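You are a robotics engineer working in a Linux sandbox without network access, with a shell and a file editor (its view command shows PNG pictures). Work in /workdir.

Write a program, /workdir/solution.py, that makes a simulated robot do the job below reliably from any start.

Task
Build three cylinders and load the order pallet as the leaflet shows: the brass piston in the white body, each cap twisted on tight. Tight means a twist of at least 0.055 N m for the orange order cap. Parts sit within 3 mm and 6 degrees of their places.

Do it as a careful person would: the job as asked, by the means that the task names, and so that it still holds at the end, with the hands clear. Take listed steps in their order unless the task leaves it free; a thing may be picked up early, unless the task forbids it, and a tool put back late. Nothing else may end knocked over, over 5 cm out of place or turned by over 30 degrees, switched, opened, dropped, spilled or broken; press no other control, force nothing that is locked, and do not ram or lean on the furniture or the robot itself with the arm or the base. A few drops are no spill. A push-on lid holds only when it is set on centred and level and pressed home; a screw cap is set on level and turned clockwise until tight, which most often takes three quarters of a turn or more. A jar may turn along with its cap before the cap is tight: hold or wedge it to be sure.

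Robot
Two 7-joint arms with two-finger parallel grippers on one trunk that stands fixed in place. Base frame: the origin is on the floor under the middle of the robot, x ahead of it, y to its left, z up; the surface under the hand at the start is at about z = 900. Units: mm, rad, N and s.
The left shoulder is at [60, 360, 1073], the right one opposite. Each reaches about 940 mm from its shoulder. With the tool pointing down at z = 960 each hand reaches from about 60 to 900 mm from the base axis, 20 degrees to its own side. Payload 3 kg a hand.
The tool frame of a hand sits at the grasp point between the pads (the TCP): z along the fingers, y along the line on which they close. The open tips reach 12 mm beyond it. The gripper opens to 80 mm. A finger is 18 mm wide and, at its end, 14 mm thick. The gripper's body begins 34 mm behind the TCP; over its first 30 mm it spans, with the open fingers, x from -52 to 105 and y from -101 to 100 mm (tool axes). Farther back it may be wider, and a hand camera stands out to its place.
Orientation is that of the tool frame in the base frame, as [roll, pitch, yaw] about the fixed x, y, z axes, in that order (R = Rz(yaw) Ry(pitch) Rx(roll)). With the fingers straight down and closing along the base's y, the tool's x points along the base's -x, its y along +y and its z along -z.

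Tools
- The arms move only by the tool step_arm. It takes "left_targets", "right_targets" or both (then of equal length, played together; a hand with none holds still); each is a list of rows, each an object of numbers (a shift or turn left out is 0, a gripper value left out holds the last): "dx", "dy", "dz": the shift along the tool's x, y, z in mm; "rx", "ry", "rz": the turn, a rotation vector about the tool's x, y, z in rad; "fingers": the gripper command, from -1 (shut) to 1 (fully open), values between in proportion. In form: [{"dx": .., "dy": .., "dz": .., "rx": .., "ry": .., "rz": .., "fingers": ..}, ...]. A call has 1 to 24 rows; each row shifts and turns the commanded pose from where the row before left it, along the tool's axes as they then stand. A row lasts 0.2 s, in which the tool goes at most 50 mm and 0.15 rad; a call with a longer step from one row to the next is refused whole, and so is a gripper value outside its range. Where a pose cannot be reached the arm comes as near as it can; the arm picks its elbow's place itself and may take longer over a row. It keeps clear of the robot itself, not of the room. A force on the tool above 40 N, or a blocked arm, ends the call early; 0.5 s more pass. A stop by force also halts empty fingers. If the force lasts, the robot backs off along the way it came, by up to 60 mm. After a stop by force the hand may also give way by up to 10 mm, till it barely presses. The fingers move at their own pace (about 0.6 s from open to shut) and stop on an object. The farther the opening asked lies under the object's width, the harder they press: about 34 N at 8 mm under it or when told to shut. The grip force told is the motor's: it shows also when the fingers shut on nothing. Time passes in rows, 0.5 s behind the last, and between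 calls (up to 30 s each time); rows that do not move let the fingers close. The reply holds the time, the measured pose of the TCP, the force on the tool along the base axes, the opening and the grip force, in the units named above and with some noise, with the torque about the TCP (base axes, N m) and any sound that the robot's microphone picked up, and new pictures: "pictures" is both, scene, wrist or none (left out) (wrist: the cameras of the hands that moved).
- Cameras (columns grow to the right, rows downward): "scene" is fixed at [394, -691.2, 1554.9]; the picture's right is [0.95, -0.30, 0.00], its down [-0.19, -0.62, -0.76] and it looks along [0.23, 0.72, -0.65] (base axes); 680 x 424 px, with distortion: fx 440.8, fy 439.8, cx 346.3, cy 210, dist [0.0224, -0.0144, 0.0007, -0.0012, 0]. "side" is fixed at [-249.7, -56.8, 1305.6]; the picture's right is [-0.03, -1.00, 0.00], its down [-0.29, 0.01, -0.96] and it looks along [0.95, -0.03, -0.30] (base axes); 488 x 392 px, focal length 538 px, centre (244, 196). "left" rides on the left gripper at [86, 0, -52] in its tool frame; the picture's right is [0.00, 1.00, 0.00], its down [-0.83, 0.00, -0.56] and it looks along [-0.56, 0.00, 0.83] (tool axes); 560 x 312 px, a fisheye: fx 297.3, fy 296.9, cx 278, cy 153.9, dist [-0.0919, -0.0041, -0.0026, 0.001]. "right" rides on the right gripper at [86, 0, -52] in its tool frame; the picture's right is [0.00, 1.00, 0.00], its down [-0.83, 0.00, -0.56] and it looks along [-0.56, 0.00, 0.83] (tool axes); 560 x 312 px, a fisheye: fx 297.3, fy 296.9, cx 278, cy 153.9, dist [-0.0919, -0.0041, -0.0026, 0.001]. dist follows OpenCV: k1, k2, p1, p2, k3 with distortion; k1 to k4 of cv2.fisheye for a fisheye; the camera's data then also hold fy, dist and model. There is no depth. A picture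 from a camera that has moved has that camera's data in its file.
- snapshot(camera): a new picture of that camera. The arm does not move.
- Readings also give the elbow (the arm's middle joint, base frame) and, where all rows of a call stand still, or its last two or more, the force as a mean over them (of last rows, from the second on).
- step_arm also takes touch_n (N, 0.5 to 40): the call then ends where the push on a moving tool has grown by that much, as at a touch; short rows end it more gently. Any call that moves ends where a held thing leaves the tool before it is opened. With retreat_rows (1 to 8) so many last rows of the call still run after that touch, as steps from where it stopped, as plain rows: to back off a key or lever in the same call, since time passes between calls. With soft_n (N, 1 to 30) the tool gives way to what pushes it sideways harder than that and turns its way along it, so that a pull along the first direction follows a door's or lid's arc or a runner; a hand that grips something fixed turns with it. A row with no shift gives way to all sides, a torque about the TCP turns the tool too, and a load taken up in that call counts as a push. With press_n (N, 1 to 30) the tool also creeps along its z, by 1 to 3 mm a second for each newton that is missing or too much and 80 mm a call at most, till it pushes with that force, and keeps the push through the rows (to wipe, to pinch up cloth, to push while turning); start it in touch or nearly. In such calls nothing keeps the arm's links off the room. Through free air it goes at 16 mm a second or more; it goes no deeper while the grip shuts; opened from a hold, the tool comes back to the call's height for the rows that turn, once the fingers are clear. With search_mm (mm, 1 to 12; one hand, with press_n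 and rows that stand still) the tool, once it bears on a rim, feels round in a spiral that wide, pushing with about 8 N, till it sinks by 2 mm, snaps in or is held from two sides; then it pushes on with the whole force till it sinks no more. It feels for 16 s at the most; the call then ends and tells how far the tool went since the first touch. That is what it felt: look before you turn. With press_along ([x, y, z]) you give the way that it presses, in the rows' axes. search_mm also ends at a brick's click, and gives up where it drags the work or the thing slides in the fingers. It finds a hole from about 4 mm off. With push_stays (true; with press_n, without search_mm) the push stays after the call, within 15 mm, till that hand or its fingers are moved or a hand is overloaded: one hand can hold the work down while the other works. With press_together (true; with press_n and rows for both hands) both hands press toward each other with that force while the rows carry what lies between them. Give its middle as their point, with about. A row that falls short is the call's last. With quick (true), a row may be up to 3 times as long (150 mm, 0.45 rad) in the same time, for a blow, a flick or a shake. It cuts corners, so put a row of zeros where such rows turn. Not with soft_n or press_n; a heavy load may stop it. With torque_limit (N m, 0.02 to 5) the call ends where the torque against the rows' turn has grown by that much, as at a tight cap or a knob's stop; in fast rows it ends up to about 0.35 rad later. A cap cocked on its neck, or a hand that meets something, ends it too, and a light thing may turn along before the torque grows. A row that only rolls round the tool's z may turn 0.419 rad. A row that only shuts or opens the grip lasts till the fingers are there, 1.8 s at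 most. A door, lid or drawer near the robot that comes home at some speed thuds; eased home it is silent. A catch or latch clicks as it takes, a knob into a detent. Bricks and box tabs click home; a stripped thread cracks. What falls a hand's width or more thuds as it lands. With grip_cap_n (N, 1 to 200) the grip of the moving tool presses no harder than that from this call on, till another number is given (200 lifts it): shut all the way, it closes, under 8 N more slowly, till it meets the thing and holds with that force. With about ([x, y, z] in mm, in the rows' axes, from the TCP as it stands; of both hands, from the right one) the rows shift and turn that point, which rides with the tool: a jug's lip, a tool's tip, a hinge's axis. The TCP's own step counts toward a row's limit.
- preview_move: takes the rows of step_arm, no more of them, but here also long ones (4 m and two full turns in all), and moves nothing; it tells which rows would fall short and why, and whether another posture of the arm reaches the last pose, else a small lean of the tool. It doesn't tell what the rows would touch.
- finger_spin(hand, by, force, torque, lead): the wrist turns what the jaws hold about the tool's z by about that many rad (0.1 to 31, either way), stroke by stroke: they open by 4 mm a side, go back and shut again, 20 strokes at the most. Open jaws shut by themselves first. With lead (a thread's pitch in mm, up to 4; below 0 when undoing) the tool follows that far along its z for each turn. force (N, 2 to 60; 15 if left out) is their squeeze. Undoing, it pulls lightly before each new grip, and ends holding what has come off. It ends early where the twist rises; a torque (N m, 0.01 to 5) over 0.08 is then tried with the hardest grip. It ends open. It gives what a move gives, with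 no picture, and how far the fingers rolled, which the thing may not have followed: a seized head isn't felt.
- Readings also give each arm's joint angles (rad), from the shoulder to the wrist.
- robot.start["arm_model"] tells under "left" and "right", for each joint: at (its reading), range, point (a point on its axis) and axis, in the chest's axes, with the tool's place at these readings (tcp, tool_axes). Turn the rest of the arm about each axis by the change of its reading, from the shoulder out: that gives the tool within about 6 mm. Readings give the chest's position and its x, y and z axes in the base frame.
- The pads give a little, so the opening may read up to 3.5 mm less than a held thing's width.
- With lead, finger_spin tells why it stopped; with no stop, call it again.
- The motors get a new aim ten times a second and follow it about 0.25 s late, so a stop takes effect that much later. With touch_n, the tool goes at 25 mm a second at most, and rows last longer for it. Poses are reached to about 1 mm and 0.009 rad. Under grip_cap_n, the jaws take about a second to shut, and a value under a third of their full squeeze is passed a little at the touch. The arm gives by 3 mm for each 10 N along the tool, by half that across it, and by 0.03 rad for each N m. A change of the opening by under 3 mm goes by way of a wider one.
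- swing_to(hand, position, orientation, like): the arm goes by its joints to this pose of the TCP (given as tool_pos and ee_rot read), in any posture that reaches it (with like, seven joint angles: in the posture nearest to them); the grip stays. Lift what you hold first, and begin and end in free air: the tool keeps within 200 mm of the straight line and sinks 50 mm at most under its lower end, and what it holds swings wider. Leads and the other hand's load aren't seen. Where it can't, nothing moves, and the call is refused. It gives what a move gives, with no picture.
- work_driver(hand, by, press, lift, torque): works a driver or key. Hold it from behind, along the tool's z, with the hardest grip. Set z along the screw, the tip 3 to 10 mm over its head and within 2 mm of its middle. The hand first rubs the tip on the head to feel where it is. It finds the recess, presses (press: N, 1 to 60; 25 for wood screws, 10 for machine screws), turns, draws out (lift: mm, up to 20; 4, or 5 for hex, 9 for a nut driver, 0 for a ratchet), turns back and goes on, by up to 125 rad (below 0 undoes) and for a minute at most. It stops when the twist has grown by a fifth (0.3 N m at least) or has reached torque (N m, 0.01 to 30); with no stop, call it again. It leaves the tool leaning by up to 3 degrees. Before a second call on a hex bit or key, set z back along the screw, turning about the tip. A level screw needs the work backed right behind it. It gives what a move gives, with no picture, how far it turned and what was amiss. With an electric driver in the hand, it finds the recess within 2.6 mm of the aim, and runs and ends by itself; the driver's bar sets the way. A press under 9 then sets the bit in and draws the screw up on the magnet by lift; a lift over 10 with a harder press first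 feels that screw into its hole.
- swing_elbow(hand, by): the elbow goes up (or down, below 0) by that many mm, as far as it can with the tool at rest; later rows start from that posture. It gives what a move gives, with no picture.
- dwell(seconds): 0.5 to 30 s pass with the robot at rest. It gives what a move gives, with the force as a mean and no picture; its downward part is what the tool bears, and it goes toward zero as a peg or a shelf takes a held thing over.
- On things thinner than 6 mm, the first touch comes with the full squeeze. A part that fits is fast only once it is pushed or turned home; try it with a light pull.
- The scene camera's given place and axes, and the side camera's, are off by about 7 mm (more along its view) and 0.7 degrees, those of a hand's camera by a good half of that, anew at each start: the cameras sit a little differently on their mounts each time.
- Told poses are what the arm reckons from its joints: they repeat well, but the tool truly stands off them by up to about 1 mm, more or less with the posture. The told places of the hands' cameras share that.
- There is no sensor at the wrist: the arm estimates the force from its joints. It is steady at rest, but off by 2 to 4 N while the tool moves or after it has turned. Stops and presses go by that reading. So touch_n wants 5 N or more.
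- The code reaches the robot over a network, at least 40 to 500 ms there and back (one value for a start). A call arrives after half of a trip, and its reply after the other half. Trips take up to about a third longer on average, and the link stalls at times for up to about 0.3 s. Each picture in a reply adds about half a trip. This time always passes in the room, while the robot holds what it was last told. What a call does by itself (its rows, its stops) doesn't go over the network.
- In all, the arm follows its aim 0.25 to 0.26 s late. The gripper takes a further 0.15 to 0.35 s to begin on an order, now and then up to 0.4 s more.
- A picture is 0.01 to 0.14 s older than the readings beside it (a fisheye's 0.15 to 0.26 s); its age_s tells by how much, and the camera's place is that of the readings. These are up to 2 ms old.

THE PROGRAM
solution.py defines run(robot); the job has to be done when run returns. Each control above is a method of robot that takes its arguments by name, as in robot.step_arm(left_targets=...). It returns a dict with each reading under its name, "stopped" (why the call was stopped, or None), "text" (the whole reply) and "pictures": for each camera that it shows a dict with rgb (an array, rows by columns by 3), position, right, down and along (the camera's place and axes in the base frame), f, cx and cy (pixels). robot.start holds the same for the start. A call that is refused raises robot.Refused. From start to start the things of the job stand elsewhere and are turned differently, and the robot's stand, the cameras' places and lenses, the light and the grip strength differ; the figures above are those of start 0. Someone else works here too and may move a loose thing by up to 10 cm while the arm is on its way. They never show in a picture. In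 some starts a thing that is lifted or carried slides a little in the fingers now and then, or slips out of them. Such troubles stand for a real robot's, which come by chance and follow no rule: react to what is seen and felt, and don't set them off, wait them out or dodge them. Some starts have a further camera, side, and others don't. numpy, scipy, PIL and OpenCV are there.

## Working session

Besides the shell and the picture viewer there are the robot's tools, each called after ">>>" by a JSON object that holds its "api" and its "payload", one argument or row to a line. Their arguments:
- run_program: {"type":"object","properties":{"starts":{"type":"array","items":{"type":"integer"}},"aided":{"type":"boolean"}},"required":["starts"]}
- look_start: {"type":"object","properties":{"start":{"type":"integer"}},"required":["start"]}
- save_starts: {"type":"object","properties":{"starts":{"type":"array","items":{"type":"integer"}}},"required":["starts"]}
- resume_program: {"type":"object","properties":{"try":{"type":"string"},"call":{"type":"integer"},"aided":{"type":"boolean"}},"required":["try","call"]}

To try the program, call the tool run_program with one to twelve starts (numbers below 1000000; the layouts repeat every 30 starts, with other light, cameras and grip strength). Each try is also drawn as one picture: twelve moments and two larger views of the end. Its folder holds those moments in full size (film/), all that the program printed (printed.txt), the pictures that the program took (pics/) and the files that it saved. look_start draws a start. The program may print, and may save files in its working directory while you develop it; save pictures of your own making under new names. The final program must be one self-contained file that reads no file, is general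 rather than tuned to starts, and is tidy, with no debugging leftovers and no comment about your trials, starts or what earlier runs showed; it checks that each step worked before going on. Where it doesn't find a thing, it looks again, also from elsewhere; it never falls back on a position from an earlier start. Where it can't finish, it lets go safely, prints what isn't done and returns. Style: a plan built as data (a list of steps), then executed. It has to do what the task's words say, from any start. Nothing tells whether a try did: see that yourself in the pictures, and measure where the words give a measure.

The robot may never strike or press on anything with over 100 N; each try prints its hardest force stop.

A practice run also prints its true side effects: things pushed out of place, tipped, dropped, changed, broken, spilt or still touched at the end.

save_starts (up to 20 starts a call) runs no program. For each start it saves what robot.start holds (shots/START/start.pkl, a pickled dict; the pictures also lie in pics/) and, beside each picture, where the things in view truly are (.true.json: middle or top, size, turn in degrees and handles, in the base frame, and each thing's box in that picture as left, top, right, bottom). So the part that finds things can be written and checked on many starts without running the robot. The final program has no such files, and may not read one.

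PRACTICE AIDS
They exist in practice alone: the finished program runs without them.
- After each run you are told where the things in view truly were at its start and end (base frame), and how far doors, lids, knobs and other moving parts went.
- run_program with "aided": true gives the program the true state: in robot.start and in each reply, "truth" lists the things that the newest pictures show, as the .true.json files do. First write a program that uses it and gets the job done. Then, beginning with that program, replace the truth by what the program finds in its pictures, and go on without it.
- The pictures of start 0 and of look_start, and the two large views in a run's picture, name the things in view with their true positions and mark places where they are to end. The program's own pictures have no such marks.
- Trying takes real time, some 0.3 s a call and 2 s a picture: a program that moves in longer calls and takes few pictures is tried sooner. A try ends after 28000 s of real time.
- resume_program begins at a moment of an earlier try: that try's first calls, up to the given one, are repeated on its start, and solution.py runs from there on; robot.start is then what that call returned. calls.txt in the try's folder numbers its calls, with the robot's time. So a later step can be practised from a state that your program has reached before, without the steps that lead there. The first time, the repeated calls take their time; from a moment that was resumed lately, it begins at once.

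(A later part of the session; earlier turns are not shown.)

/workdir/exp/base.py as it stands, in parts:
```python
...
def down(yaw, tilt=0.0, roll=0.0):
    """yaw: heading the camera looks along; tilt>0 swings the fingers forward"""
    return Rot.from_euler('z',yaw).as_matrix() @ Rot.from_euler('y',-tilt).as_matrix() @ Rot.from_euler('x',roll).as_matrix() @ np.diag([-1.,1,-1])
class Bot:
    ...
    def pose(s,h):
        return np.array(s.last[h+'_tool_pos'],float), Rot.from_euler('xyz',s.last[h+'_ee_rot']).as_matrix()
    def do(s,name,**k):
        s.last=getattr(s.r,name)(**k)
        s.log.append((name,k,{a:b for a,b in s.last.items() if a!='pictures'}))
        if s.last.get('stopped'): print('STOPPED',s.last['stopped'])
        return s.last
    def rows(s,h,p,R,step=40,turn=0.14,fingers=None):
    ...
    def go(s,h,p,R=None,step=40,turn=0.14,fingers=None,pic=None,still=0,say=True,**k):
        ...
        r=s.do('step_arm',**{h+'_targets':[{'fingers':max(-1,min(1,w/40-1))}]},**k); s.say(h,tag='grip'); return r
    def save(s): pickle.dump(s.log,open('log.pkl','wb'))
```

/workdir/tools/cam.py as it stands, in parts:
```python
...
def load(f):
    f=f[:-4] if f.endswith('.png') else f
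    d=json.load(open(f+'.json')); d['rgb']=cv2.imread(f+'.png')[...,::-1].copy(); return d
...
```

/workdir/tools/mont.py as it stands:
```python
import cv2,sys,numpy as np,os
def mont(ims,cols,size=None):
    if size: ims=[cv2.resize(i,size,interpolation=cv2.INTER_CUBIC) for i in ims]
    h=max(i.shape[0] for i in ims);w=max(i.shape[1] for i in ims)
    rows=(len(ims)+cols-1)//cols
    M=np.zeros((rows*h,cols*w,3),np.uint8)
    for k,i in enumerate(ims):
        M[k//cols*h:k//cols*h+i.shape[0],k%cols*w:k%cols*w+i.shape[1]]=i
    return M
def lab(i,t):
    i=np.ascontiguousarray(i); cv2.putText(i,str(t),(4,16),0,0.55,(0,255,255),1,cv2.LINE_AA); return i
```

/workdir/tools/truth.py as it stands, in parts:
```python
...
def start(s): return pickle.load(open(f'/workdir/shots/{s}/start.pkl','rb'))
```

```bash
cd /workdir; python3 - <<'E'
s=open('exp/base.py').read()
s=s.replace("""        s.last=getattr(s.r,name)(**k)
        s.log.append((name,k,{a:b for a,b in s.last.items() if a!='pictures'}))
        if s.last.get('stopped'): print('STOPPED',s.last['stopped'])
        return s.last""","""        r=getattr(s.r,name)(**k)
        if 'left_tool_pos' in r: s.last=r
        s.log.append((name,k,{a:b for a,b in r.items() if a!='pictures'}))
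        if r.get('stopped'): print('STOPPED',r['stopped'])
        return r""")
s=s.replace("def save(s): pickle.dump(s.log,open('log.pkl','wb'))","""def save(s):
        pickle.dump(s.log,open('log.pkl','wb'))
        print('\\n'*3000)""")
open('exp/base.py','w').write(s)
s=open('exp/e2.py').read()
s='\n'.join(l for l in s.split('\n') if 'preview' not in l)
open('exp/e2.py','w').write(s)
E
cat exp/base.py exp/e2.py > solution.py
```

```text
(no output)
```

>>> {"api": "run_program", "payload": {
  "starts": [0]
}}

```text
start 0: the program ran to its end; ended at 122 s after 77 calls; force stops 0; side effects: none; picture: runs/006_start0/film.png
truly, at the start (base frame, mm): green order body middle [764.0, 73.0, 916.0], turned 47.0 degrees; red order piston middle [512.0, -4.0, 910.0], turned -92.0 degrees; black order spring middle [433.0, -243.0, 911.0], turned -142.0 degrees; white order body middle [865.0, 160.0, 911.0], turned 42.0 degrees; brass order piston middle [557.0, -362.0, 910.0], turned 174.0 degrees; black order spring middle [472.0, -273.0, 911.0], turned 51.0 degrees; blue order body middle [810.0, 203.0, 912.0], turned -99.0 degrees; red order piston middle [523.0, -280.0, 910.0], turned 92.0 degrees; black order spring middle [549.0, -175.0, 911.0], turned -14.0 degrees; data carrier middle [738.0, 132.0, 913.0], turned -135.0 degrees; orange order cap middle [647.0, -137.0, 904.0], turned -141.0 degrees; orange order cap middle [447.0, -150.0, 908.0], turned 45.0 degrees; orange order cap middle [400.0, -197.0, 908.0], turned 45.0 degrees; order parts tray middle [479.0, -183.0, 904.0], turned -135.0 degrees; order pallet middle [618.0, -30.0, 920.0], turned 135.0 degrees; order leaflet middle [794.0, -192.0, 1033.0], turned -135.0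 degrees
truly, at the end (base frame, mm): green order body middle [764.0, 73.0, 916.0], turned 47.0 degrees; red order piston middle [512.0, -4.0, 910.0], turned -92.0 degrees; black order spring middle [433.0, -243.0, 911.0], turned -142.0 degrees; white order body middle [865.0, 160.0, 911.0], turned 42.0 degrees; brass order piston middle [557.0, -362.0, 910.0], turned 174.0 degrees; black order spring middle [472.0, -273.0, 911.0], turned 51.0 degrees; blue order body middle [810.0, 203.0, 912.0], turned -99.0 degrees; red order piston middle [523.0, -280.0, 910.0], turned 92.0 degrees; black order spring middle [550.0, -175.0, 911.0], turned -14.0 degrees; data carrier middle [738.0, 132.0, 913.0], turned -135.0 degrees; orange order cap middle [647.0, -137.0, 904.0], turned -141.0 degrees; orange order cap middle [447.0, -150.0, 908.0], turned 45.0 degrees; orange order cap middle [400.0, -197.0, 908.0], turned 45.0 degrees; order pallet middle [618.0, -30.0, 920.0], turned 135.0 degrees; hex key set middle [739.0, -74.0, 914.0], turned -135.0 degrees; order body tray middle [744.0, 82.0, 904.0], turned -135.0 degrees
```

```bash
cd /workdir; ls runs; cut -c1-200 runs/006*/printed.txt | grep -v "^left_\|^right_\|^chest\|^$" | sed -n '8,68p'; ls runs/006*/pics/*.png | xargs -n1 basename | tr '\n' ' '
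```

```text
003_start16
004_start0
005_start0
006_start0
calibration views
 t=19.5 right [ 596.8   -8.9 1099.4] err [ 0.01 -0.11 -0.6 ] [-0.003, -0.0, 0.004] F [0.8, -0.4, 1.5] T [-0.04, -0.04, 0.03] w 80.1 g 0.1
 t=20.9 right [ 625.   -37.  1040.6] err [-0.07  0.07  0.6 ] [0.004, -0.001, 0.004] F [-0.9, -0.7, 1.2] T [0.03, -0.08, 0.03] w 80.1 g 0.1
 t=22.2 right [635.8 -47.7 999.6] err [ 0.12 -0.02 -0.4 ] [0.004, 0.002, -0.003] F [-0.6, -0.9, 0.8] T [0.08, -0.17, 0.01] w 80.1 g 0.1
 t=24.4 right [ 628.3  -29.7 1040.1] err [0.3 0.3 0.1] [-0.004, -0.007, 0.002] F [-0.8, -1.4, 2.9] T [0.24, -0.13, 0.03] w 80.1 g 0.1
 t=25.8 right [642.8 -30.5 999.3] err [-0.2 -0.5 -0.7] [-0.002, 0.002, 0.0] F [0.0, -1.4, 2.5] T [0.16, 0.02, 0.11] w 80.1 g 0.0
 t=28.0 right [ 625.   -22.4 1040.1] err [-0.07  0.53  0.1 ] [-0.0, 0.003, -0.002] F [-2.3, 2.6, 1.7] T [-0.19, -0.04, 0.16] w 80.1 g 0.1
 t=29.4 right [ 635.5  -12.  1000. ] err [-0.18  0.32  0.  ] [-0.0, 0.003, -0.002] F [-2.0, 0.6, 2.3] T [-0.11, 0.01, 0.16] w 80.1 g 0.2
 t=31.4 right [ 619.7  -20.3 1040.5] err [-0.04 -0.15  0.5 ] [-0.001, -0.004, 0.005] F [-2.4, -0.5, 2.0] T [0.08, -0.08, 0.21] w 80.1 g 0.1
 t=32.8 right [622.3  -5.7 999.7] err [-0.04 -0.32 -0.3 ] [-0.002, -0.001, 0.003] F [-2.1, -0.9, 2.3] T [0.06, -0.11, 0.21] w 80.1 g 0.0
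 t=37.8 right [ 619.5  -39.6 1040.3] err [-0.24  0.25  0.3 ] [0.003, -0.003, -0.001] F [-0.4, -0.6, 1.3] T [0.18, -0.16, -0.29] w 80.1 g 0.0
 t=39.2 right [622.  -54.6 999.6] err [-0.34  0.02 -0.4 ] [0.004, 0.006, -0.001] F [1.1, 0.8, 2.0] T [-0.04, -0.08, -0.14] w 80.1 g 0.0
 t=41.2 right [ 618.1  -30.2 1040.2] err [ 0.1 -0.2  0.2] [-0.005, -0.0, -0.003] F [-0.9, -0.1, 1.3] T [0.06, -0.15, -0.07] w 80.1 g 0.0
 t=42.8 right [ 596.6   -8.7 1030.5] err [-0.19  0.09  0.5 ] [0.007, -0.0, -0.001] F [1.8, 0.9, 1.2] T [0.01, 0.1, -0.12] w 80.1 g 0.0
 t=44.8 right [ 618.2  -30.1 1029.5] err [ 0.2 -0.1 -0.5] [-0.005, -0.007, -0.001] F [-0.2, -1.3, 1.6] T [0.11, -0.16, -0.05] w 80.1 g 0.0
 t=46.4 right [ 617.7  -30.2 1030.1] err [-0.3 -0.2  0.1] [-0.005, 0.007, 0.005] F [-0.9, 0.2, 0.8] T [-0.01, -0.15, -0.04] w 80.1 g 0.1
 t=48.4 right [ 618.   -30.2 1029.6] err [ 0.  -0.2 -0.4] [0.005, -0.005, -0.001] F [-0.3, 0.2, 1.3] T [-0.02, -0.17, -0.04] w 80.1 g 0.0
accuracy
 t=50.3 right [632.1 -15.3 999.8] err [-0.04  0.56 -0.2 ] [0.002, 0.003, -0.001] F [-2.0, -0.4, 1.4] T [0.18, -0.24, 0.02] w 80.1 g 0.1
zero t=51.9 right [632.1 -15.3 999.9] err [-0.04  0.56 -0.1 ] [0.002, 0.003, -0.001] F [-1.8, -0.7, 2.0] T [0.2, -0.21, 0.05] w 80.1 g 0.0
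zero t=52.6 right [632.1 -15.3 999.9] err [-0.04  0.56 -0.1 ] [0.002, 0.003, -0.001] F [-1.7, -1.1, 2.0] T [0.25, -0.2, 0.02] w 80.1 g 0.1
zero t=53.4 right [632.1 -15.3 999.9] err [-0.04  0.56 -0.1 ] [0.002, 0.003, -0.001] F [-2.1, -1.4, 2.0] T [0.3, -0.25, 0.01] w 80.1 g 0.1
 t=54.1 right [632.1 -15.3 999.9] err [-0.04  0.56 -0.1 ] [0.002, 0.003, -0.001] F [-1.8, -1.5, 2.1] T [0.29, -0.21, 0.01] w 80.1 g 0.1
 t=54.9 right [ 632.3  -16.8 1000.2] err [ 0.16 -0.94  0.2 ] [-0.001, -0.006, -0.001] F [-1.6, -0.4, 0.9] T [0.06, -0.11, 0.0] w 80.1 g 0.1
 t=55.7 right [ 631.4  -15.4 1000.8] err [-0.74  0.46  0.8 ] [0.003, 0.003, -0.002] F [-1.6, -0.4, 1.3] T [0.07, -0.15, 0.0] w 80.1 g 0.1
 t=56.5 right [632.6 -15.9 999.3] err [ 0.46 -0.04 -0.7 ] [-0.006, 0.006, 0.007] F [-0.8, 0.0, 1.7] T [0.08, -0.1, 0.07] w 80.1 g 0.0
dx.3 t=57.2 right [632.7 -15.9 999.6] err [ 0.56 -0.04 -0.4 ] [-0.007, 0.005, 0.007] F [-0.8, 0.0, 1.0] T [0.08, -0.11, 0.02] w 80.1 g 0.0
dx.3 t=58.0 right [632.7 -15.9 999.6] err [ 0.56 -0.04 -0.4 ] [-0.007, 0.005, 0.007] F [-0.6, -0.1, 0.7] T [0.09, -0.07, 0.03] w 80.1 g 0.1
dx.3 t=58.7 right [632.7 -15.9 999.6] err [ 0.56 -0.04 -0.4 ] [-0.007, 0.005, 0.007] F [-0.9, 0.0, 0.7] T [0.08, -0.09, 0.03] w 80.1 g 0.3
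dx.3 t=59.5 right [631.6 -15.4 999.8] err [-0.54  0.46 -0.2 ] [-0.006, 0.005, 0.007] F [-1.2, -0.3, 0.8] T [0.11, -0.19, -0.04] w 80.1 g 0.0
dx.3 t=60.2 right [631.9 -14.6 999.5] err [-0.24  1.26 -0.5 ] [-0.007, 0.005, 0.007] F [-0.9, -0.4, 1.5] T [0.12, -0.16, -0.08] w 80.1 g 0.1
dx.3 t=61.0 right [632.  -14.6 999.7] err [-0.14  1.26 -0.3 ] [-0.007, 0.005, 0.007] F [-0.7, 0.0, 1.6] T [0.11, -0.15, -0.05] w 80.1 g 0.0
dz3 t=61.8 right [632.  -14.5 996.4] err [-0.14  1.36 -3.6 ] [-0.007, 0.005, 0.007] F [-0.5, 1.4, 1.9] T [-0.03, 0.0, -0.03] w 80.1 g 0.1
dz3 t=62.5 right [632.1 -14.5 993.3] err [-0.04  1.36 -6.7 ] [-0.007, 0.005, 0.007] F [-0.4, 0.8, 2.2] T [0.0, 0.0, 0.02] w 80.1 g 0.1
dz3 t=63.3 right [632.  -14.4 991. ] err [-0.14  1.46 -9.  ] [-0.006, 0.005, 0.007] F [-0.7, 0.5, 2.1] T [-0.02, -0.11, 0.06] w 80.1 g 0.1
dz3 t=64.1 right [632.2 -14.2 987.8] err [  0.06   1.66 -12.2 ] [-0.006, 0.005, 0.007] F [-1.3, -0.5, 2.5] T [0.11, -0.21, -0.04] w 80.1 g 0.0
touch
grip t=65.8 right [631.9 -14.5 987.8] err None None F [-2.1, 0.5, 1.0] T [0.03, -0.28, 0.01] w 0.0 g 26.1
 t=66.6 right [631.1 -16.4 999.6] err [-1.04 -0.54 -0.4 ] [-0.001, -0.006, -0.001] F [0.7, 0.2, 1.5] T [-0.02, 0.13, -0.15] w 0.0 g 26.6
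 t=67.5 right [632.9 -15.7 959.9] err [ 0.76  0.16 -0.1 ] [0.002, 0.002, -0.001] F [-0.3, -0.9, 1.0] T [0.16, -0.15, -0.05] w 0.0 g 26.2
STOPPED stopped in row 7 (right hand): the force on the tool changed by as much as was asked; the commanded pose now lies on the row's line, as far along as the tool got
 t=69.4 right [632.6 -15.7 953.9] err [ 0.46  0.16 18.9 ] [0.002, 0.002, -0.001] F [-0.9, 2.2, 0.5] T [-0.29, -0.15, 0.06] w 0.0 g 26.3
clock: 69.4
dwell t=70.5 right [632.7 -15.7 953.9] err None None F [-1.2, 2.1, 0.3] T [-0.26, -0.19, 0.08] w 0.0 g 26.5
 t=71.5 right [631.6 -15.8 999.8] err [-0.54  0.06 -0.2 ] [0.002, 0.003, -0.0] F [0.1, 2.3, -1.2] T [-0.27, 0.14, -0.04] w 0.0 g 26.4
 t=72.6 right [552.6 -47.6 999.2] err [ 0.36  0.08 -0.8 ] [-0.001, -0.003, -0.002] F [1.2, 1.0, -0.6] T [-0.15, 0.11, 0.13] w 0.0 g 26.7
 t=73.4 right [551.8 -47.5 961.4] err [-0.44  0.18  1.4 ] [-0.002, -0.002, -0.002] F [-1.4, 1.3, 0.4] T [-0.16, -0.27, 0.08] w 0.0 g 26.3
STOPPED stopped in row 10 (right hand): the force on the tool changed by as much as was asked; the commanded pose now lies on the row's line, as far along as the tool got
 t=76.0 right [552.2 -47.5 947.3] err [-0.04  0.18 12.3 ] [-0.004, -0.002, -0.001] F [0.9, -1.3, -0.3] T [0.08, 0.18, -0.03] w 0.0 g 26.5
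dwell t=77.1 right [552.2 -47.5 947.3] err None None F [1.0, -1.5, -0.2] T [0.13, 0.2, 0.0] w 0.0 g 26.8
 t=78.1 right [552.2 -48.3 999.6] err [-0.04 -0.62 -0.4 ] [0.006, 0.004, 0.005] F [0.7, -0.8, -0.1] T [0.07, 0.23, -0.07] w 0.0 g 26.5
 t=79.2 right [ 483.9 -136.2  999.9] err [ 0.25 -0.13 -0.1 ] [0.001, -0.001, -0.0] F [1.9, -0.1, -0.9] T [0.06, 0.4, -0.06] w 0.0 g 26.4
 t=80.2 right [ 483.4 -136.   930.2] err [-0.25  0.07  0.2 ] [-0.001, 0.001, -0.0] F [0.7, 1.3, -0.9] T [0.04, 0.24, -0.02] w 0.0 g 26.5
STOPPED stopped in row 10 (right hand): the force on the tool changed by as much as was asked; the commanded pose now lies on the row's line, as far along as the tool got
 t=82.7 right [ 483.9 -135.6  916.6] err [ 0.25  0.47 11.6 ] [-0.001, 0.001, -0.0] F [0.6, -0.6, 1.3] T [-0.16, 0.05, -0.01] w 0.0 g 26.3
dwell t=83.8 right [ 484.  -135.6  916.6] err None None F [0.3, -1.1, 1.5] T [-0.12, 0.01, -0.01] w 0.0 g 26.9
 t=85.0 right [ 483.  -136.7 1000.1] err [-0.65 -0.63  0.1 ] [-0.0, -0.003, -0.0] F [0.1, 0.0, 0.5] T [-0.18, 0.08, -0.09] w 0.0 g 26.1
grip t=86.6 right [ 483.  -136.6 1000.1] err None None F [0.1, -0.1, 0.2] T [-0.2, 0.09, -0.08] w 79.8 g 0.0
 t=88.7 right [ 399.4 -349.5 1199.3] err [-0.6  0.5 -0.7] [0.002, -0.002, -0.002] F [0.7, -1.8, 0.8] T [-0.06, 0.1, 0.09] w 79.8 g 0.1
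 t=92.1 left [ 597.    -7.6 1099.4] err [ 0.21  1.19 -0.6 ] [0.005, 0.002, -0.0] F [1.5, 2.5, 0.0] T [-0.53, 0.07, -0.11] w 80.1 g 0.0
 t=94.2 left [ 624.9  -38.2 1040.8] err [-0.17 -1.13  0.8 ] [-0.003, -0.001, -0.0] F [0.8, 2.3, -0.2] T [-0.48, 0.22, 0.0] w 80.1 g 0.0
000_left.png 000_right.png 000_scene.png 000_side.png 002_left.png 005_left.png 007_left.png 013_right.png 015_right.png 016_right.png 017_right.png 018_right.png 020_right.png 021_right.png 022_right.png 023_right.png 025_right.png 026_right.png 027_right.png 028_right.png 030_right.png 031_right.png 077_left.png 078_left.png 079_left.png 081_left.png 082_left.png 083_left.png 084_left.png 086_left.png 087_left.png 088_left.png 089_left.png 091_left.png 092_left.png 093_left.png 094_left.png 
```

```bash
cd /workdir; cat > /tmp/an.py <<'E'
import sys;sys.path.insert(0,'tools')
from cam import *; from truth import *
L=pickle.load(open('runs/006_start0/log.pkl','rb'));S=start(0)
h='right'
p=np.array(S[h+'_tool_pos']);R=Rot.from_euler('xyz',S[h+'_ee_rot']).as_matrix()
for name,k,r in L:
    if name!='step_arm' or h+'_targets' not in k: continue
    if r['stopped']: break
    for row in k[h+'_targets']:
        p=p+R@np.array([row.get(a,0) for a in('dx','dy','dz')]);R=R@Rot.from_rotvec([row.get(a,0) for a in('rx','ry','rz')]).as_matrix()
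    Q=Rot.from_euler('xyz',r[h+'_ee_rot']).as_matrix()
    print(r['clock'],len(k[h+'_targets']),np.array(r[h+'_tool_pos'])-p,Rot.from_matrix(Q@R.T).as_rotvec()*1000)
import glob
for f in sorted(glob.glob('runs/006_start0/pics/*right.json'))[:3]+sorted(glob.glob('runs/006_start0/pics/*left.json'))[:3]:
    print(f,open(f).read()[:200])
E
python3 /tmp/an.py
python3 -c "
import sys,glob;sys.path.insert(0,'tools')
from mont import *
d='runs/006_start0/pics/'
ims=[lab(cv2.imread(d+f+'.png')[::-1,::-1],f) for f in ('002_left','005_left','007_left')]
cv2.imwrite('/tmp/b.png',mont(ims,2,(980,546)))"
```

```text
1.2 3 [-0.5  0.  -0.1] [-1.59 -2.    0.59]
8.3 14 [-0.1 -0.8  0.4] [-1.41  1.59  4.39]
10.0 5 [-0.86 -0.7  -0.16] [-3.4   3.2  -0.82]
11.2 3 [-0.18  0.    0.8 ] [-1.4   1.6   2.98]
18.7 17 [-0.65 -0.34  0.34] [-0.94  1.33 -4.22]
19.5 1 [-0.54 -0.36 -0.25] [-3.48  1.03 -0.42]
20.9 4 [-0.69 -0.51  0.42] [ 0.48 -0.1   3.39]
22.2 4 [-0.53 -0.48  0.01] [4.44 1.59 0.19]
24.4 8 [-0.16 -0.36  0.2 ] [ 0.85 -5.41  1.78]
25.8 4 [-0.15 -0.8  -0.42] [-0.74 -3.41  2.19]
28.0 8 [-0.37 -0.28 -0.38] [-1.03 -0.86  0.39]
29.4 4 [-0.52  0.01 -0.39] [-1.31  1.68 -1.42]
31.4 7 [-0.5  -0.06  0.15] [-1.93 -1.87  3.91]
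32.8 4 [-0.53 -0.45 -0.17] [-4.17 -3.09  7.24]
37.8 22 [-0.64 -0.06  0.26] [-1.6  -6.29  5.9 ]
39.2 4 [-0.64 -0.08 -0.1 ] [2.38 0.07 4.57]
41.2 7 [-0.65 -0.4   0.16] [-2.99 -0.2   1.37]
42.8 5 [-0.86 -0.37  0.59] [ 4.26 -0.39  0.08]
44.8 7 [-0.66 -0.47  0.01] [-0.32 -7.13 -0.56]
46.4 5 [-0.96 -0.67  0.11] [-4.86  0.22  4.27]
48.4 7 [-0.96 -0.87 -0.29] [-0.34 -4.32  3.06]
50.3 3 [-0.92 -0.27 -0.43] [ 1.37 -1.79  1.87]
51.9 1 [-0.92 -0.27 -0.33] [ 1.37 -1.79  1.87]
52.6 1 [-0.92 -0.27 -0.33] [ 1.37 -1.79  1.87]
53.4 1 [-0.92 -0.27 -0.33] [ 1.37 -1.79  1.87]
54.1 1 [-0.96  0.28 -0.44] [3.07 0.75 0.67]
54.9 1 [-0.8  -0.66 -0.24] [ 2.07 -5.33 -0.51]
55.7 1 [-1.55 -0.2   0.56] [ 4.61 -2.21 -2.71]
56.5 1 [-1.09 -0.24 -0.14] [-1.49  3.85  4.09]
57.2 1 [-0.77 -0.45  0.16] [-2.19  3.14  4.08]
58.0 1 [-0.56 -0.66  0.16] [-2.19  3.14  4.08]
58.7 1 [-0.35 -0.88  0.17] [-2.19  3.14  4.08]
59.5 1 [-1.24 -0.59  0.37] [-1.48  2.43  4.09]
60.2 1 [-0.72  0.    0.07] [-2.19  3.14  4.08]
61.0 1 [-0.41 -0.21  0.27] [-2.19  3.14  4.08]
61.8 1 [-0.4  -0.1  -0.03] [-2.19  3.14  4.08]
62.5 1 [-0.3  -0.08 -0.13] [-2.19  3.14  4.08]
63.3 1 [-0.39  0.03  0.57] [-1.48  2.43  4.09]
64.1 1 [-0.18  0.24  0.37] [-1.48  2.43  4.09]
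65.8 1 [-0.48 -0.06  0.37] [-2.9   2.42  6.08]
66.6 1 [-1.49 -0.56 -0.03] [-3.91 -3.65  4.89]
67.5 1 [-0.59 -0.55 -0.13] [-2.07 -1.24  3.69]
runs/006_start0/pics/000_right.json {"position": [418.9, -162.1, 1290.3], "right": [-0.0007, 1.0, 0.0009], "down": [0.8267, 0.0001, 0.5625], "along": [0.5625, 0.0011, -0.8268], "f": 297.3, "cx": 278.0, "cy": 153.9, "fy": 296.9, "dist": 
runs/006_start0/pics/013_right.json {"position": [564.7, 23.8, 1093.0], "right": [0.7041, 0.7101, 0.0052], "down": [0.5866, -0.5856, 0.5594], "along": [0.4004, -0.3908, -0.8288], "f": 297.3, "cx": 278.0, "cy": 153.9, "fy": 296.9, "dist"
runs/006_start0/pics/015_right.json {"position": [576.2, 13.6, 1052.2], "right": [0.7096, 0.7046, 0.0026], "down": [0.5831, -0.5893, 0.5591], "along": [0.3955, -0.3953, -0.829], "f": 297.3, "cx": 278.0, "cy": 153.9, "fy": 296.9, "dist":
runs/006_start0/pics/000_left.json {"position": [455.0, 331.1, 1288.8], "right": [0.0002, 1.0, 0.0017], "down": [0.8265, -0.0012, 0.563], "along": [0.563, 0.0013, -0.8265], "f": 297.3, "cx": 278.0, "cy": 153.9, "fy": 296.9, "dist": [-0
runs/006_start0/pics/002_left.json {"position": [447.9, 140.8, 1086.9], "right": [1.0, 0.0001, 0.0019], "down": [-0.0018, 0.2255, 0.9742], "along": [-0.0003, -0.9742, 0.2255], "f": 297.3, "cx": 278.0, "cy": 153.9, "fy": 296.9, "dist": 
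runs/006_start0/pics/005_left.json {"position": [447.8, 140.8, 1087.0], "right": [1.0, 0.0004, 0.0014], "down": [-0.0014, 0.2252, 0.9743], "along": [-0.0, -0.9743, 0.2252], "f": 297.3, "cx": 278.0, "cy": 153.9, "fy": 296.9, "dist": [-0
```

View /tmp/b.png

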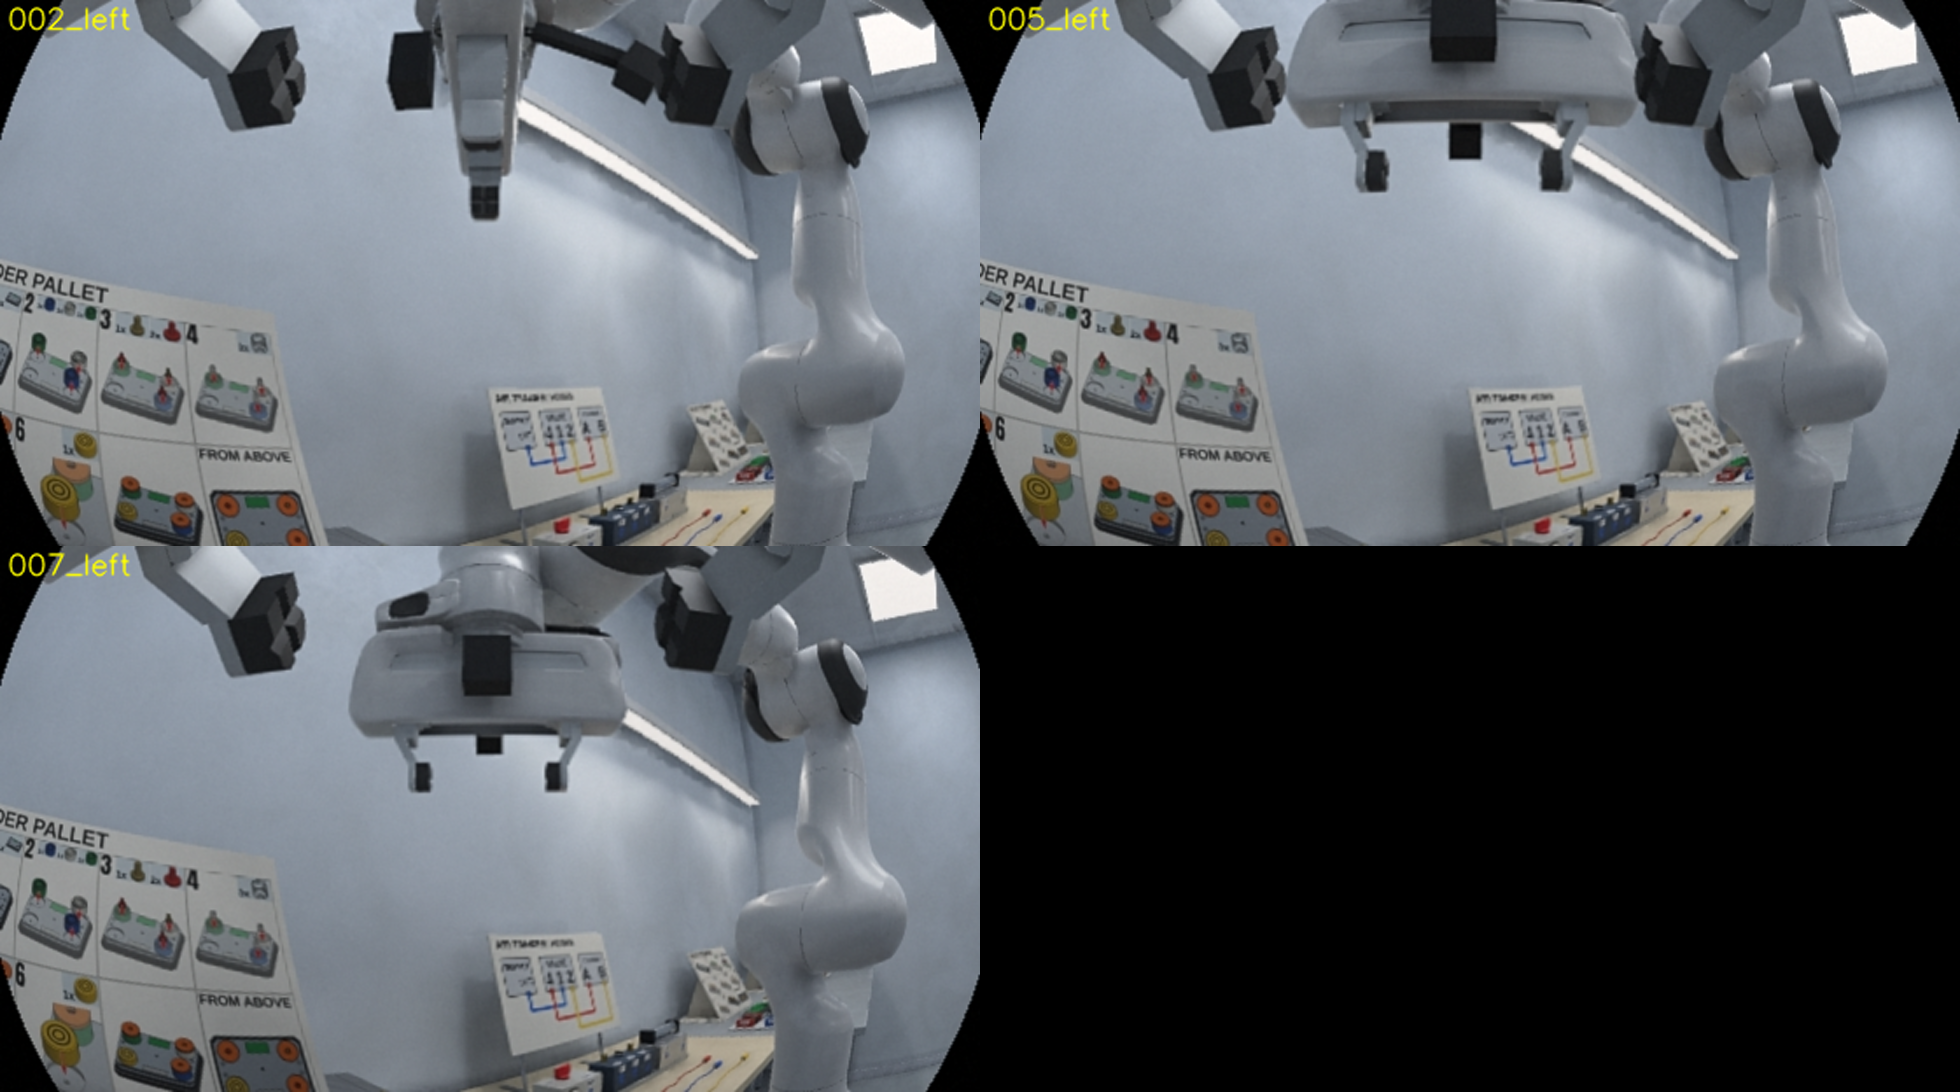

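```bash
cd /workdir; cat > exp/e3.py <<'E'
def run(robot):
    b=Bot(robot)
    h='right'
    for yaw in (0,-0.6):
        b.go(h,[500,-100,1050],down(yaw))
        for key,st,n in (('dx',0.15,24),('dy',0.15,20),('dz',0.15,14),('rz',0.002,14),('rx',0.002,14),('dz',2.0,12)):
            print(key,st)
            p0,R0=b.pose(h)
            for i in range(n):
                b.do('step_arm',right_targets=[{key:st}])
                p,R=b.pose(h)
                print(' '.join('%.1f'%x for x in R0.T@(p-p0)),'|',' '.join('%.0f'%x for x in 1000*Rot.from_matrix(R0.T@R).as_rotvec()),end=';  ')
            print()
    b.save()
E
cat exp/base.py exp/e3.py > solution.py
```

```text
(no output)
```

>>> {"api": "run_program", "payload": {
  "starts": [0],
  "aided": true
}}

```text
start 0: the program ran to its end; ended at 153 s after 198 calls; force stops 0; side effects: none; picture: runs/007_start0/film.png
truly, at the start (base frame, mm): green order body middle [764.0, 73.0, 916.0], turned 47.0 degrees; red order piston middle [512.0, -4.0, 910.0], turned -92.0 degrees; black order spring middle [433.0, -243.0, 911.0], turned -142.0 degrees; white order body middle [865.0, 160.0, 911.0], turned 42.0 degrees; brass order piston middle [557.0, -362.0, 910.0], turned 174.0 degrees; black order spring middle [472.0, -273.0, 911.0], turned 51.0 degrees; blue order body middle [810.0, 203.0, 912.0], turned -99.0 degrees; red order piston middle [523.0, -280.0, 910.0], turned 92.0 degrees; black order spring middle [549.0, -175.0, 911.0], turned -14.0 degrees; data carrier middle [738.0, 132.0, 913.0], turned -135.0 degrees; orange order cap middle [647.0, -137.0, 904.0], turned -141.0 degrees; orange order cap middle [447.0, -150.0, 908.0], turned 45.0 degrees; orange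 order cap middle [400.0, -197.0, 908.0], turned 45.0 degrees; order parts tray middle [479.0, -183.0, 904.0], turned -135.0 degrees; order pallet middle [618.0, -30.0, 920.0], turned 135.0 degrees; order leaflet middle [794.0, -192.0, 1033.0], turned -135.0 degrees
truly, at the end (base frame, mm): green order body middle [764.0, 73.0, 916.0], turned 47.0 degrees; red order piston middle [512.0, -4.0, 910.0], turned -92.0 degrees; black order spring middle [433.0, -243.0, 911.0], turned -142.0 degrees; white order body middle [865.0, 160.0, 911.0], turned 42.0 degrees; brass order piston middle [557.0, -362.0, 910.0], turned 174.0 degrees; black order spring middle [472.0, -273.0, 911.0], turned 51.0 degrees; blue order body middle [810.0, 203.0, 912.0], turned -99.0 degrees; red order piston middle [523.0, -280.0, 910.0], turned 92.0 degrees; black order spring middle [549.0, -175.0, 911.0], turned -14.0 degrees; data carrier middle [738.0, 132.0, 913.0], turned -135.0 degrees; orange order cap middle [647.0, -137.0, 904.0], turned -141.0 degrees; orange order cap middle [447.0, -150.0, 908.0], turned 45.0 degrees; orange order cap middle [400.0, -197.0, 908.0], turned 45.0 degrees; order parts tray middle [479.0, -183.0, 904.0], turned -135.0 degrees; order pallet middle [618.0, -30.0, 920.0], turned 135.0 degrees; hex key set middle [739.0, -74.0, 914.0], turned -135.0 degrees
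```

```bash
cd /workdir; grep -v "^$" runs/007*/printed.txt | sed 's/-0\.0/0/g; s/0\.0/0/g; s/-0 /0 /g; s/-0;/0;/g'
```

```text
 t=1.6 right [ 499.9 -100.1 1050.2] err [-0.1 -0.1  0.2] [002, 0, 001] F [-1.6, -0.8, 1.6] T [07, -0.16, 05] w 80.1 g 0.1
dx 0.15
0 -0.1 0.1 | -2 0 0;  0 -0.1 0.1 | -2 0 0;  0 -0.1 0.1 | -2 0 0;  0 -0.1 0.1 | -2 0 0;  0 -0.1 0.1 | -2 0 0;  1.0 0.2 0.1 | -2 0 0;  0.9 0.2 0.2 | -2 0 0;  0.9 0.2 0.2 | -2 0 0;  0.9 0.2 0.2 | -2 0 0;  0.9 0.2 0.2 | -2 0 0;  0.9 0.2 0.2 | -2 0 0;  0.9 0.2 0.2 | -2 0 0;  0.9 0.2 0.2 | -2 0 0;  0.9 0.2 0.2 | -2 0 0;  0.9 0.2 0.2 | -2 0 0;  1.5 -0.2 0.4 | -2 0 0;  1.6 -0.2 0 | -2 0 0;  1.6 -0.2 -0.1 | -2 0 0;  1.6 -0.2 -0.1 | -2 0 0;  1.6 -0.2 -0.1 | -2 0 0;  2.5 0 0.2 | -2 0 0;  2.5 0 0.1 | -2 0 0;  2.5 0 0.2 | -2 0 0;  2.5 0 0.1 | -2 0 0;  
dy 0.15
0 0 0 | 0 0 0;  0 0 0 | 0 0 0;  0 0 0.1 | 0 0 0;  0 0 0 | 0 0 0;  0 0 0 | 0 0 0;  0 0 0 | 0 0 0;  0 0 0 | 0 0 0;  0 0 0 | 0 0 0;  -0.2 0.9 0.2 | 0 0 0;  -0.3 0.9 0.3 | 0 0 0;  -0.3 0.9 0.2 | 0 0 0;  -0.3 0.9 0.2 | 0 0 0;  -0.3 0.9 0.2 | 0 0 0;  -0.3 0.9 0.2 | 0 0 0;  -0.3 0.9 0.2 | 0 0 0;  -0.3 0.9 0.2 | 0 0 0;  -0.3 0.9 0.2 | 0 0 0;  -0.3 0.9 0.2 | 0 0 0;  -0.1 1.3 0.3 | 0 0 0;  0 1.3 0.3 | 0 0 0;  
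dz 0.15
0 0 0 | 0 0 0;  0 0.1 0 | 0 0 0;  0 0 0 | 0 0 0;  0 0.1 0 | 0 0 0;  0 0 0 | 0 0 0;  0 0.1 0 | 0 0 0;  0 -0.1 0.8 | 0 0 0;  0.1 -0.1 0.8 | 0 0 0;  0.1 -0.1 0.8 | 0 0 0;  0 0 0.8 | 0 0 0;  0.1 -0.1 0.8 | 0 0 0;  0.1 -0.1 0.8 | 0 0 0;  0 -0.1 0.8 | 0 0 0;  0.1 -0.1 0.8 | 0 0 0;  
rz 002
0 0 0 | 0 0 0;  0 0 0 | 0 0 0;  -0.1 0 -0.1 | 0 0 9;  -0.1 0 -0.1 | 0 0 9;  -0.1 0 -0.1 | 0 0 9;  -0.1 0 -0.1 | 0 0 9;  -0.1 0 -0.1 | 0 0 9;  -0.1 0 -0.1 | 1 0 18;  -0.1 0 -0.1 | 1 0 18;  -0.1 0 -0.1 | 1 0 18;  -0.1 0 -0.1 | 1 0 18;  -0.1 0 -0.1 | 1 0 26;  -0.1 0 -0.1 | 1 0 26;  -0.1 0 -0.1 | 1 0 26;  
rx 002
0 0 0 | 0 0 0;  0 0 0 | 0 0 0;  0 0.1 0 | 8 2 0;  -0.1 0.1 0 | 8 2 0;  -0.1 0.1 0 | 8 2 0;  -0.1 0.1 0 | 8 2 0;  -0.1 0.1 0 | 8 2 0;  0 0.1 0.1 | 17 5 1;  -0.1 0.1 0 | 17 5 1;  -0.1 0.2 0 | 17 5 1;  -0.2 0.3 0 | 18 -5 0;  0.1 0.2 0 | 27 -2 1;  -0.1 0.3 0 | 27 -2 1;  0 0.3 0 | 27 -2 1;  
dz 2.0
-0.2 0.1 2.1 | 0 0 0;  -0.2 0 3.9 | 0 0 0;  -0.1 0.4 6.2 | 0 0 0;  0.1 0.2 8.2 | 0 0 0;  -0.2 0.4 10.2 | 0 0 0;  -0.2 0.4 12.4 | 0 0 0;  0 0.6 14.4 | 0 0 0;  -0.3 0.7 16.5 | 0 0 0;  -0.1 0.6 18.8 | 0 0 0;  -0.1 0.3 20.3 | 0 0 0;  0 0.4 22.4 | 0 0 0;  0.1 0.4 24.7 | 0 0 0;  
 t=78.2 right [ 499.8 -100.4 1050.3] err [-0.2 -0.4  0.3] [003, 002, 001] F [-1.2, -0.6, 2.2] T [03, -0.17, -0.11] w 80.1 g 0
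dx 0.15
0.3 0.2 0.1 | -2 2 -2;  0.2 0.1 0.1 | -2 2 -2;  0.3 0.2 0.1 | -2 2 -2;  0.3 0.2 0.1 | -2 2 -2;  0.2 0.1 0.1 | -2 2 -2;  0.3 0.2 0.1 | -2 2 -2;  0.2 0.1 0.1 | -2 2 -2;  0.2 0.1 0.1 | -2 2 -2;  1.1 0.1 0.2 | -2 2 -2;  1.1 0 0.2 | -2 2 -2;  1.1 0 0.2 | -2 2 -2;  1.1 0.1 0.2 | -2 2 -2;  1.1 0.1 0.2 | -2 2 -2;  1.1 0.1 0.2 | -2 2 -2;  1.1 0.1 0.2 | -2 2 -2;  1.1 0 0.2 | -2 2 -2;  1.1 0.1 0.2 | -2 2 -2;  1.1 0.1 0.2 | -2 2 -2;  2.3 0.6 0.4 | -2 2 -2;  2.2 0.6 0.4 | -2 2 -2;  2.2 0.6 0.4 | -2 2 -2;  2.2 0.6 0.4 | -2 2 -2;  2.2 0.6 0.4 | -2 2 -2;  2.2 0.6 0.4 | -2 2 -2;  
dy 0.15
0 0 0 | 0 0 0;  0 0 0 | 0 0 0;  0 0 0 | 0 0 0;  0 0 0 | 0 0 0;  0 0 0 | 0 0 0;  0 0 0 | 0 0 0;  0 0 0 | 0 0 0;  0 0 0 | 0 0 0;  0.1 0.5 -0.1 | 0 0 0;  0.1 0.4 -0.1 | 0 0 0;  0.1 0.4 -0.1 | 0 0 0;  0.1 0.4 -0.1 | 0 0 0;  0.1 0.4 -0.1 | 0 0 0;  0.5 1.5 -0.6 | 0 0 0;  0.4 1.5 -0.5 | 0 0 0;  0.4 1.5 -0.5 | 0 0 0;  0.4 1.5 -0.5 | 0 0 0;  0.4 1.5 -0.5 | 0 0 0;  0.4 1.5 -0.5 | 0 0 0;  0.4 1.5 -0.5 | 0 0 0;  
dz 0.15
0 0 0 | 0 0 0;  0 0 0 | 0 0 0;  0 0 0 | 0 0 0;  0 0 0 | 0 0 0;  0 0 0 | 0 0 0;  0 0 0 | 0 0 0;  0 -0.1 1.2 | 0 0 0;  0 -0.1 1.2 | 0 0 0;  0 -0.1 1.2 | 0 0 0;  0 -0.1 1.2 | 0 0 0;  0 -0.1 1.2 | 0 0 0;  0 -0.1 1.2 | 0 0 0;  0 -0.1 1.2 | 0 0 0;  0 -0.1 1.2 | 0 0 0;  
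rz 002
0 0 0 | 0 0 0;  0 0 0 | 0 0 9;  0 0 0 | 0 0 9;  0 0 0 | 0 0 9;  0 0 0 | 0 0 9;  0 0 0 | 0 0 9;  0 0 0 | 0 0 18;  0 0 0 | 0 0 18;  0 0 0 | 0 0 18;  0 0 0 | 0 0 18;  0 0 0 | 0 0 18;  0 0 0 | 0 0 26;  0 0 0 | 0 0 26;  0 0 0 | 0 0 26;  
rx 002
0 0 0 | 0 0 0;  0 0 0 | 0 0 0;  0.1 -0.1 0 | 9 -4 0;  0 0.1 0 | 9 -4 0;  0 0.1 0 | 9 -4 0;  0 0.1 0 | 9 -4 0;  0.1 0.1 0 | 9 -4 0;  -0.3 0.4 0.3 | 18 2 0;  -0.3 0.5 0.3 | 16 0 0;  -0.3 0.4 0.4 | 16 0 0;  -0.5 0.6 0.4 | 23 -4 0;  -0.5 0.6 0.5 | 23 -2 0;  -0.5 0.6 0.4 | 23 -2 0;  -0.5 0.6 0.5 | 23 -2 0;  
dz 2.0
0.2 -0.2 2.0 | 2 0 0;  0.2 -0.1 4.6 | 2 0 0;  0 -0.1 5.7 | 0 0 0;  0 0.2 8.1 | 0 0 0;  0 0 10.1 | 0 0 0;  0.3 0.1 12.2 | 0 0 0;  0.2 0.1 13.7 | 0 0 0;  0 0.1 15.7 | 0 0 0;  -0.3 -0.6 17.7 | 0 0 0;  -0.4 -0.6 19.8 | 0 0 0;  -0.4 -0.5 21.8 | 0 0 0;  -0.6 -0.6 24.2 | 1 0 0;  
```

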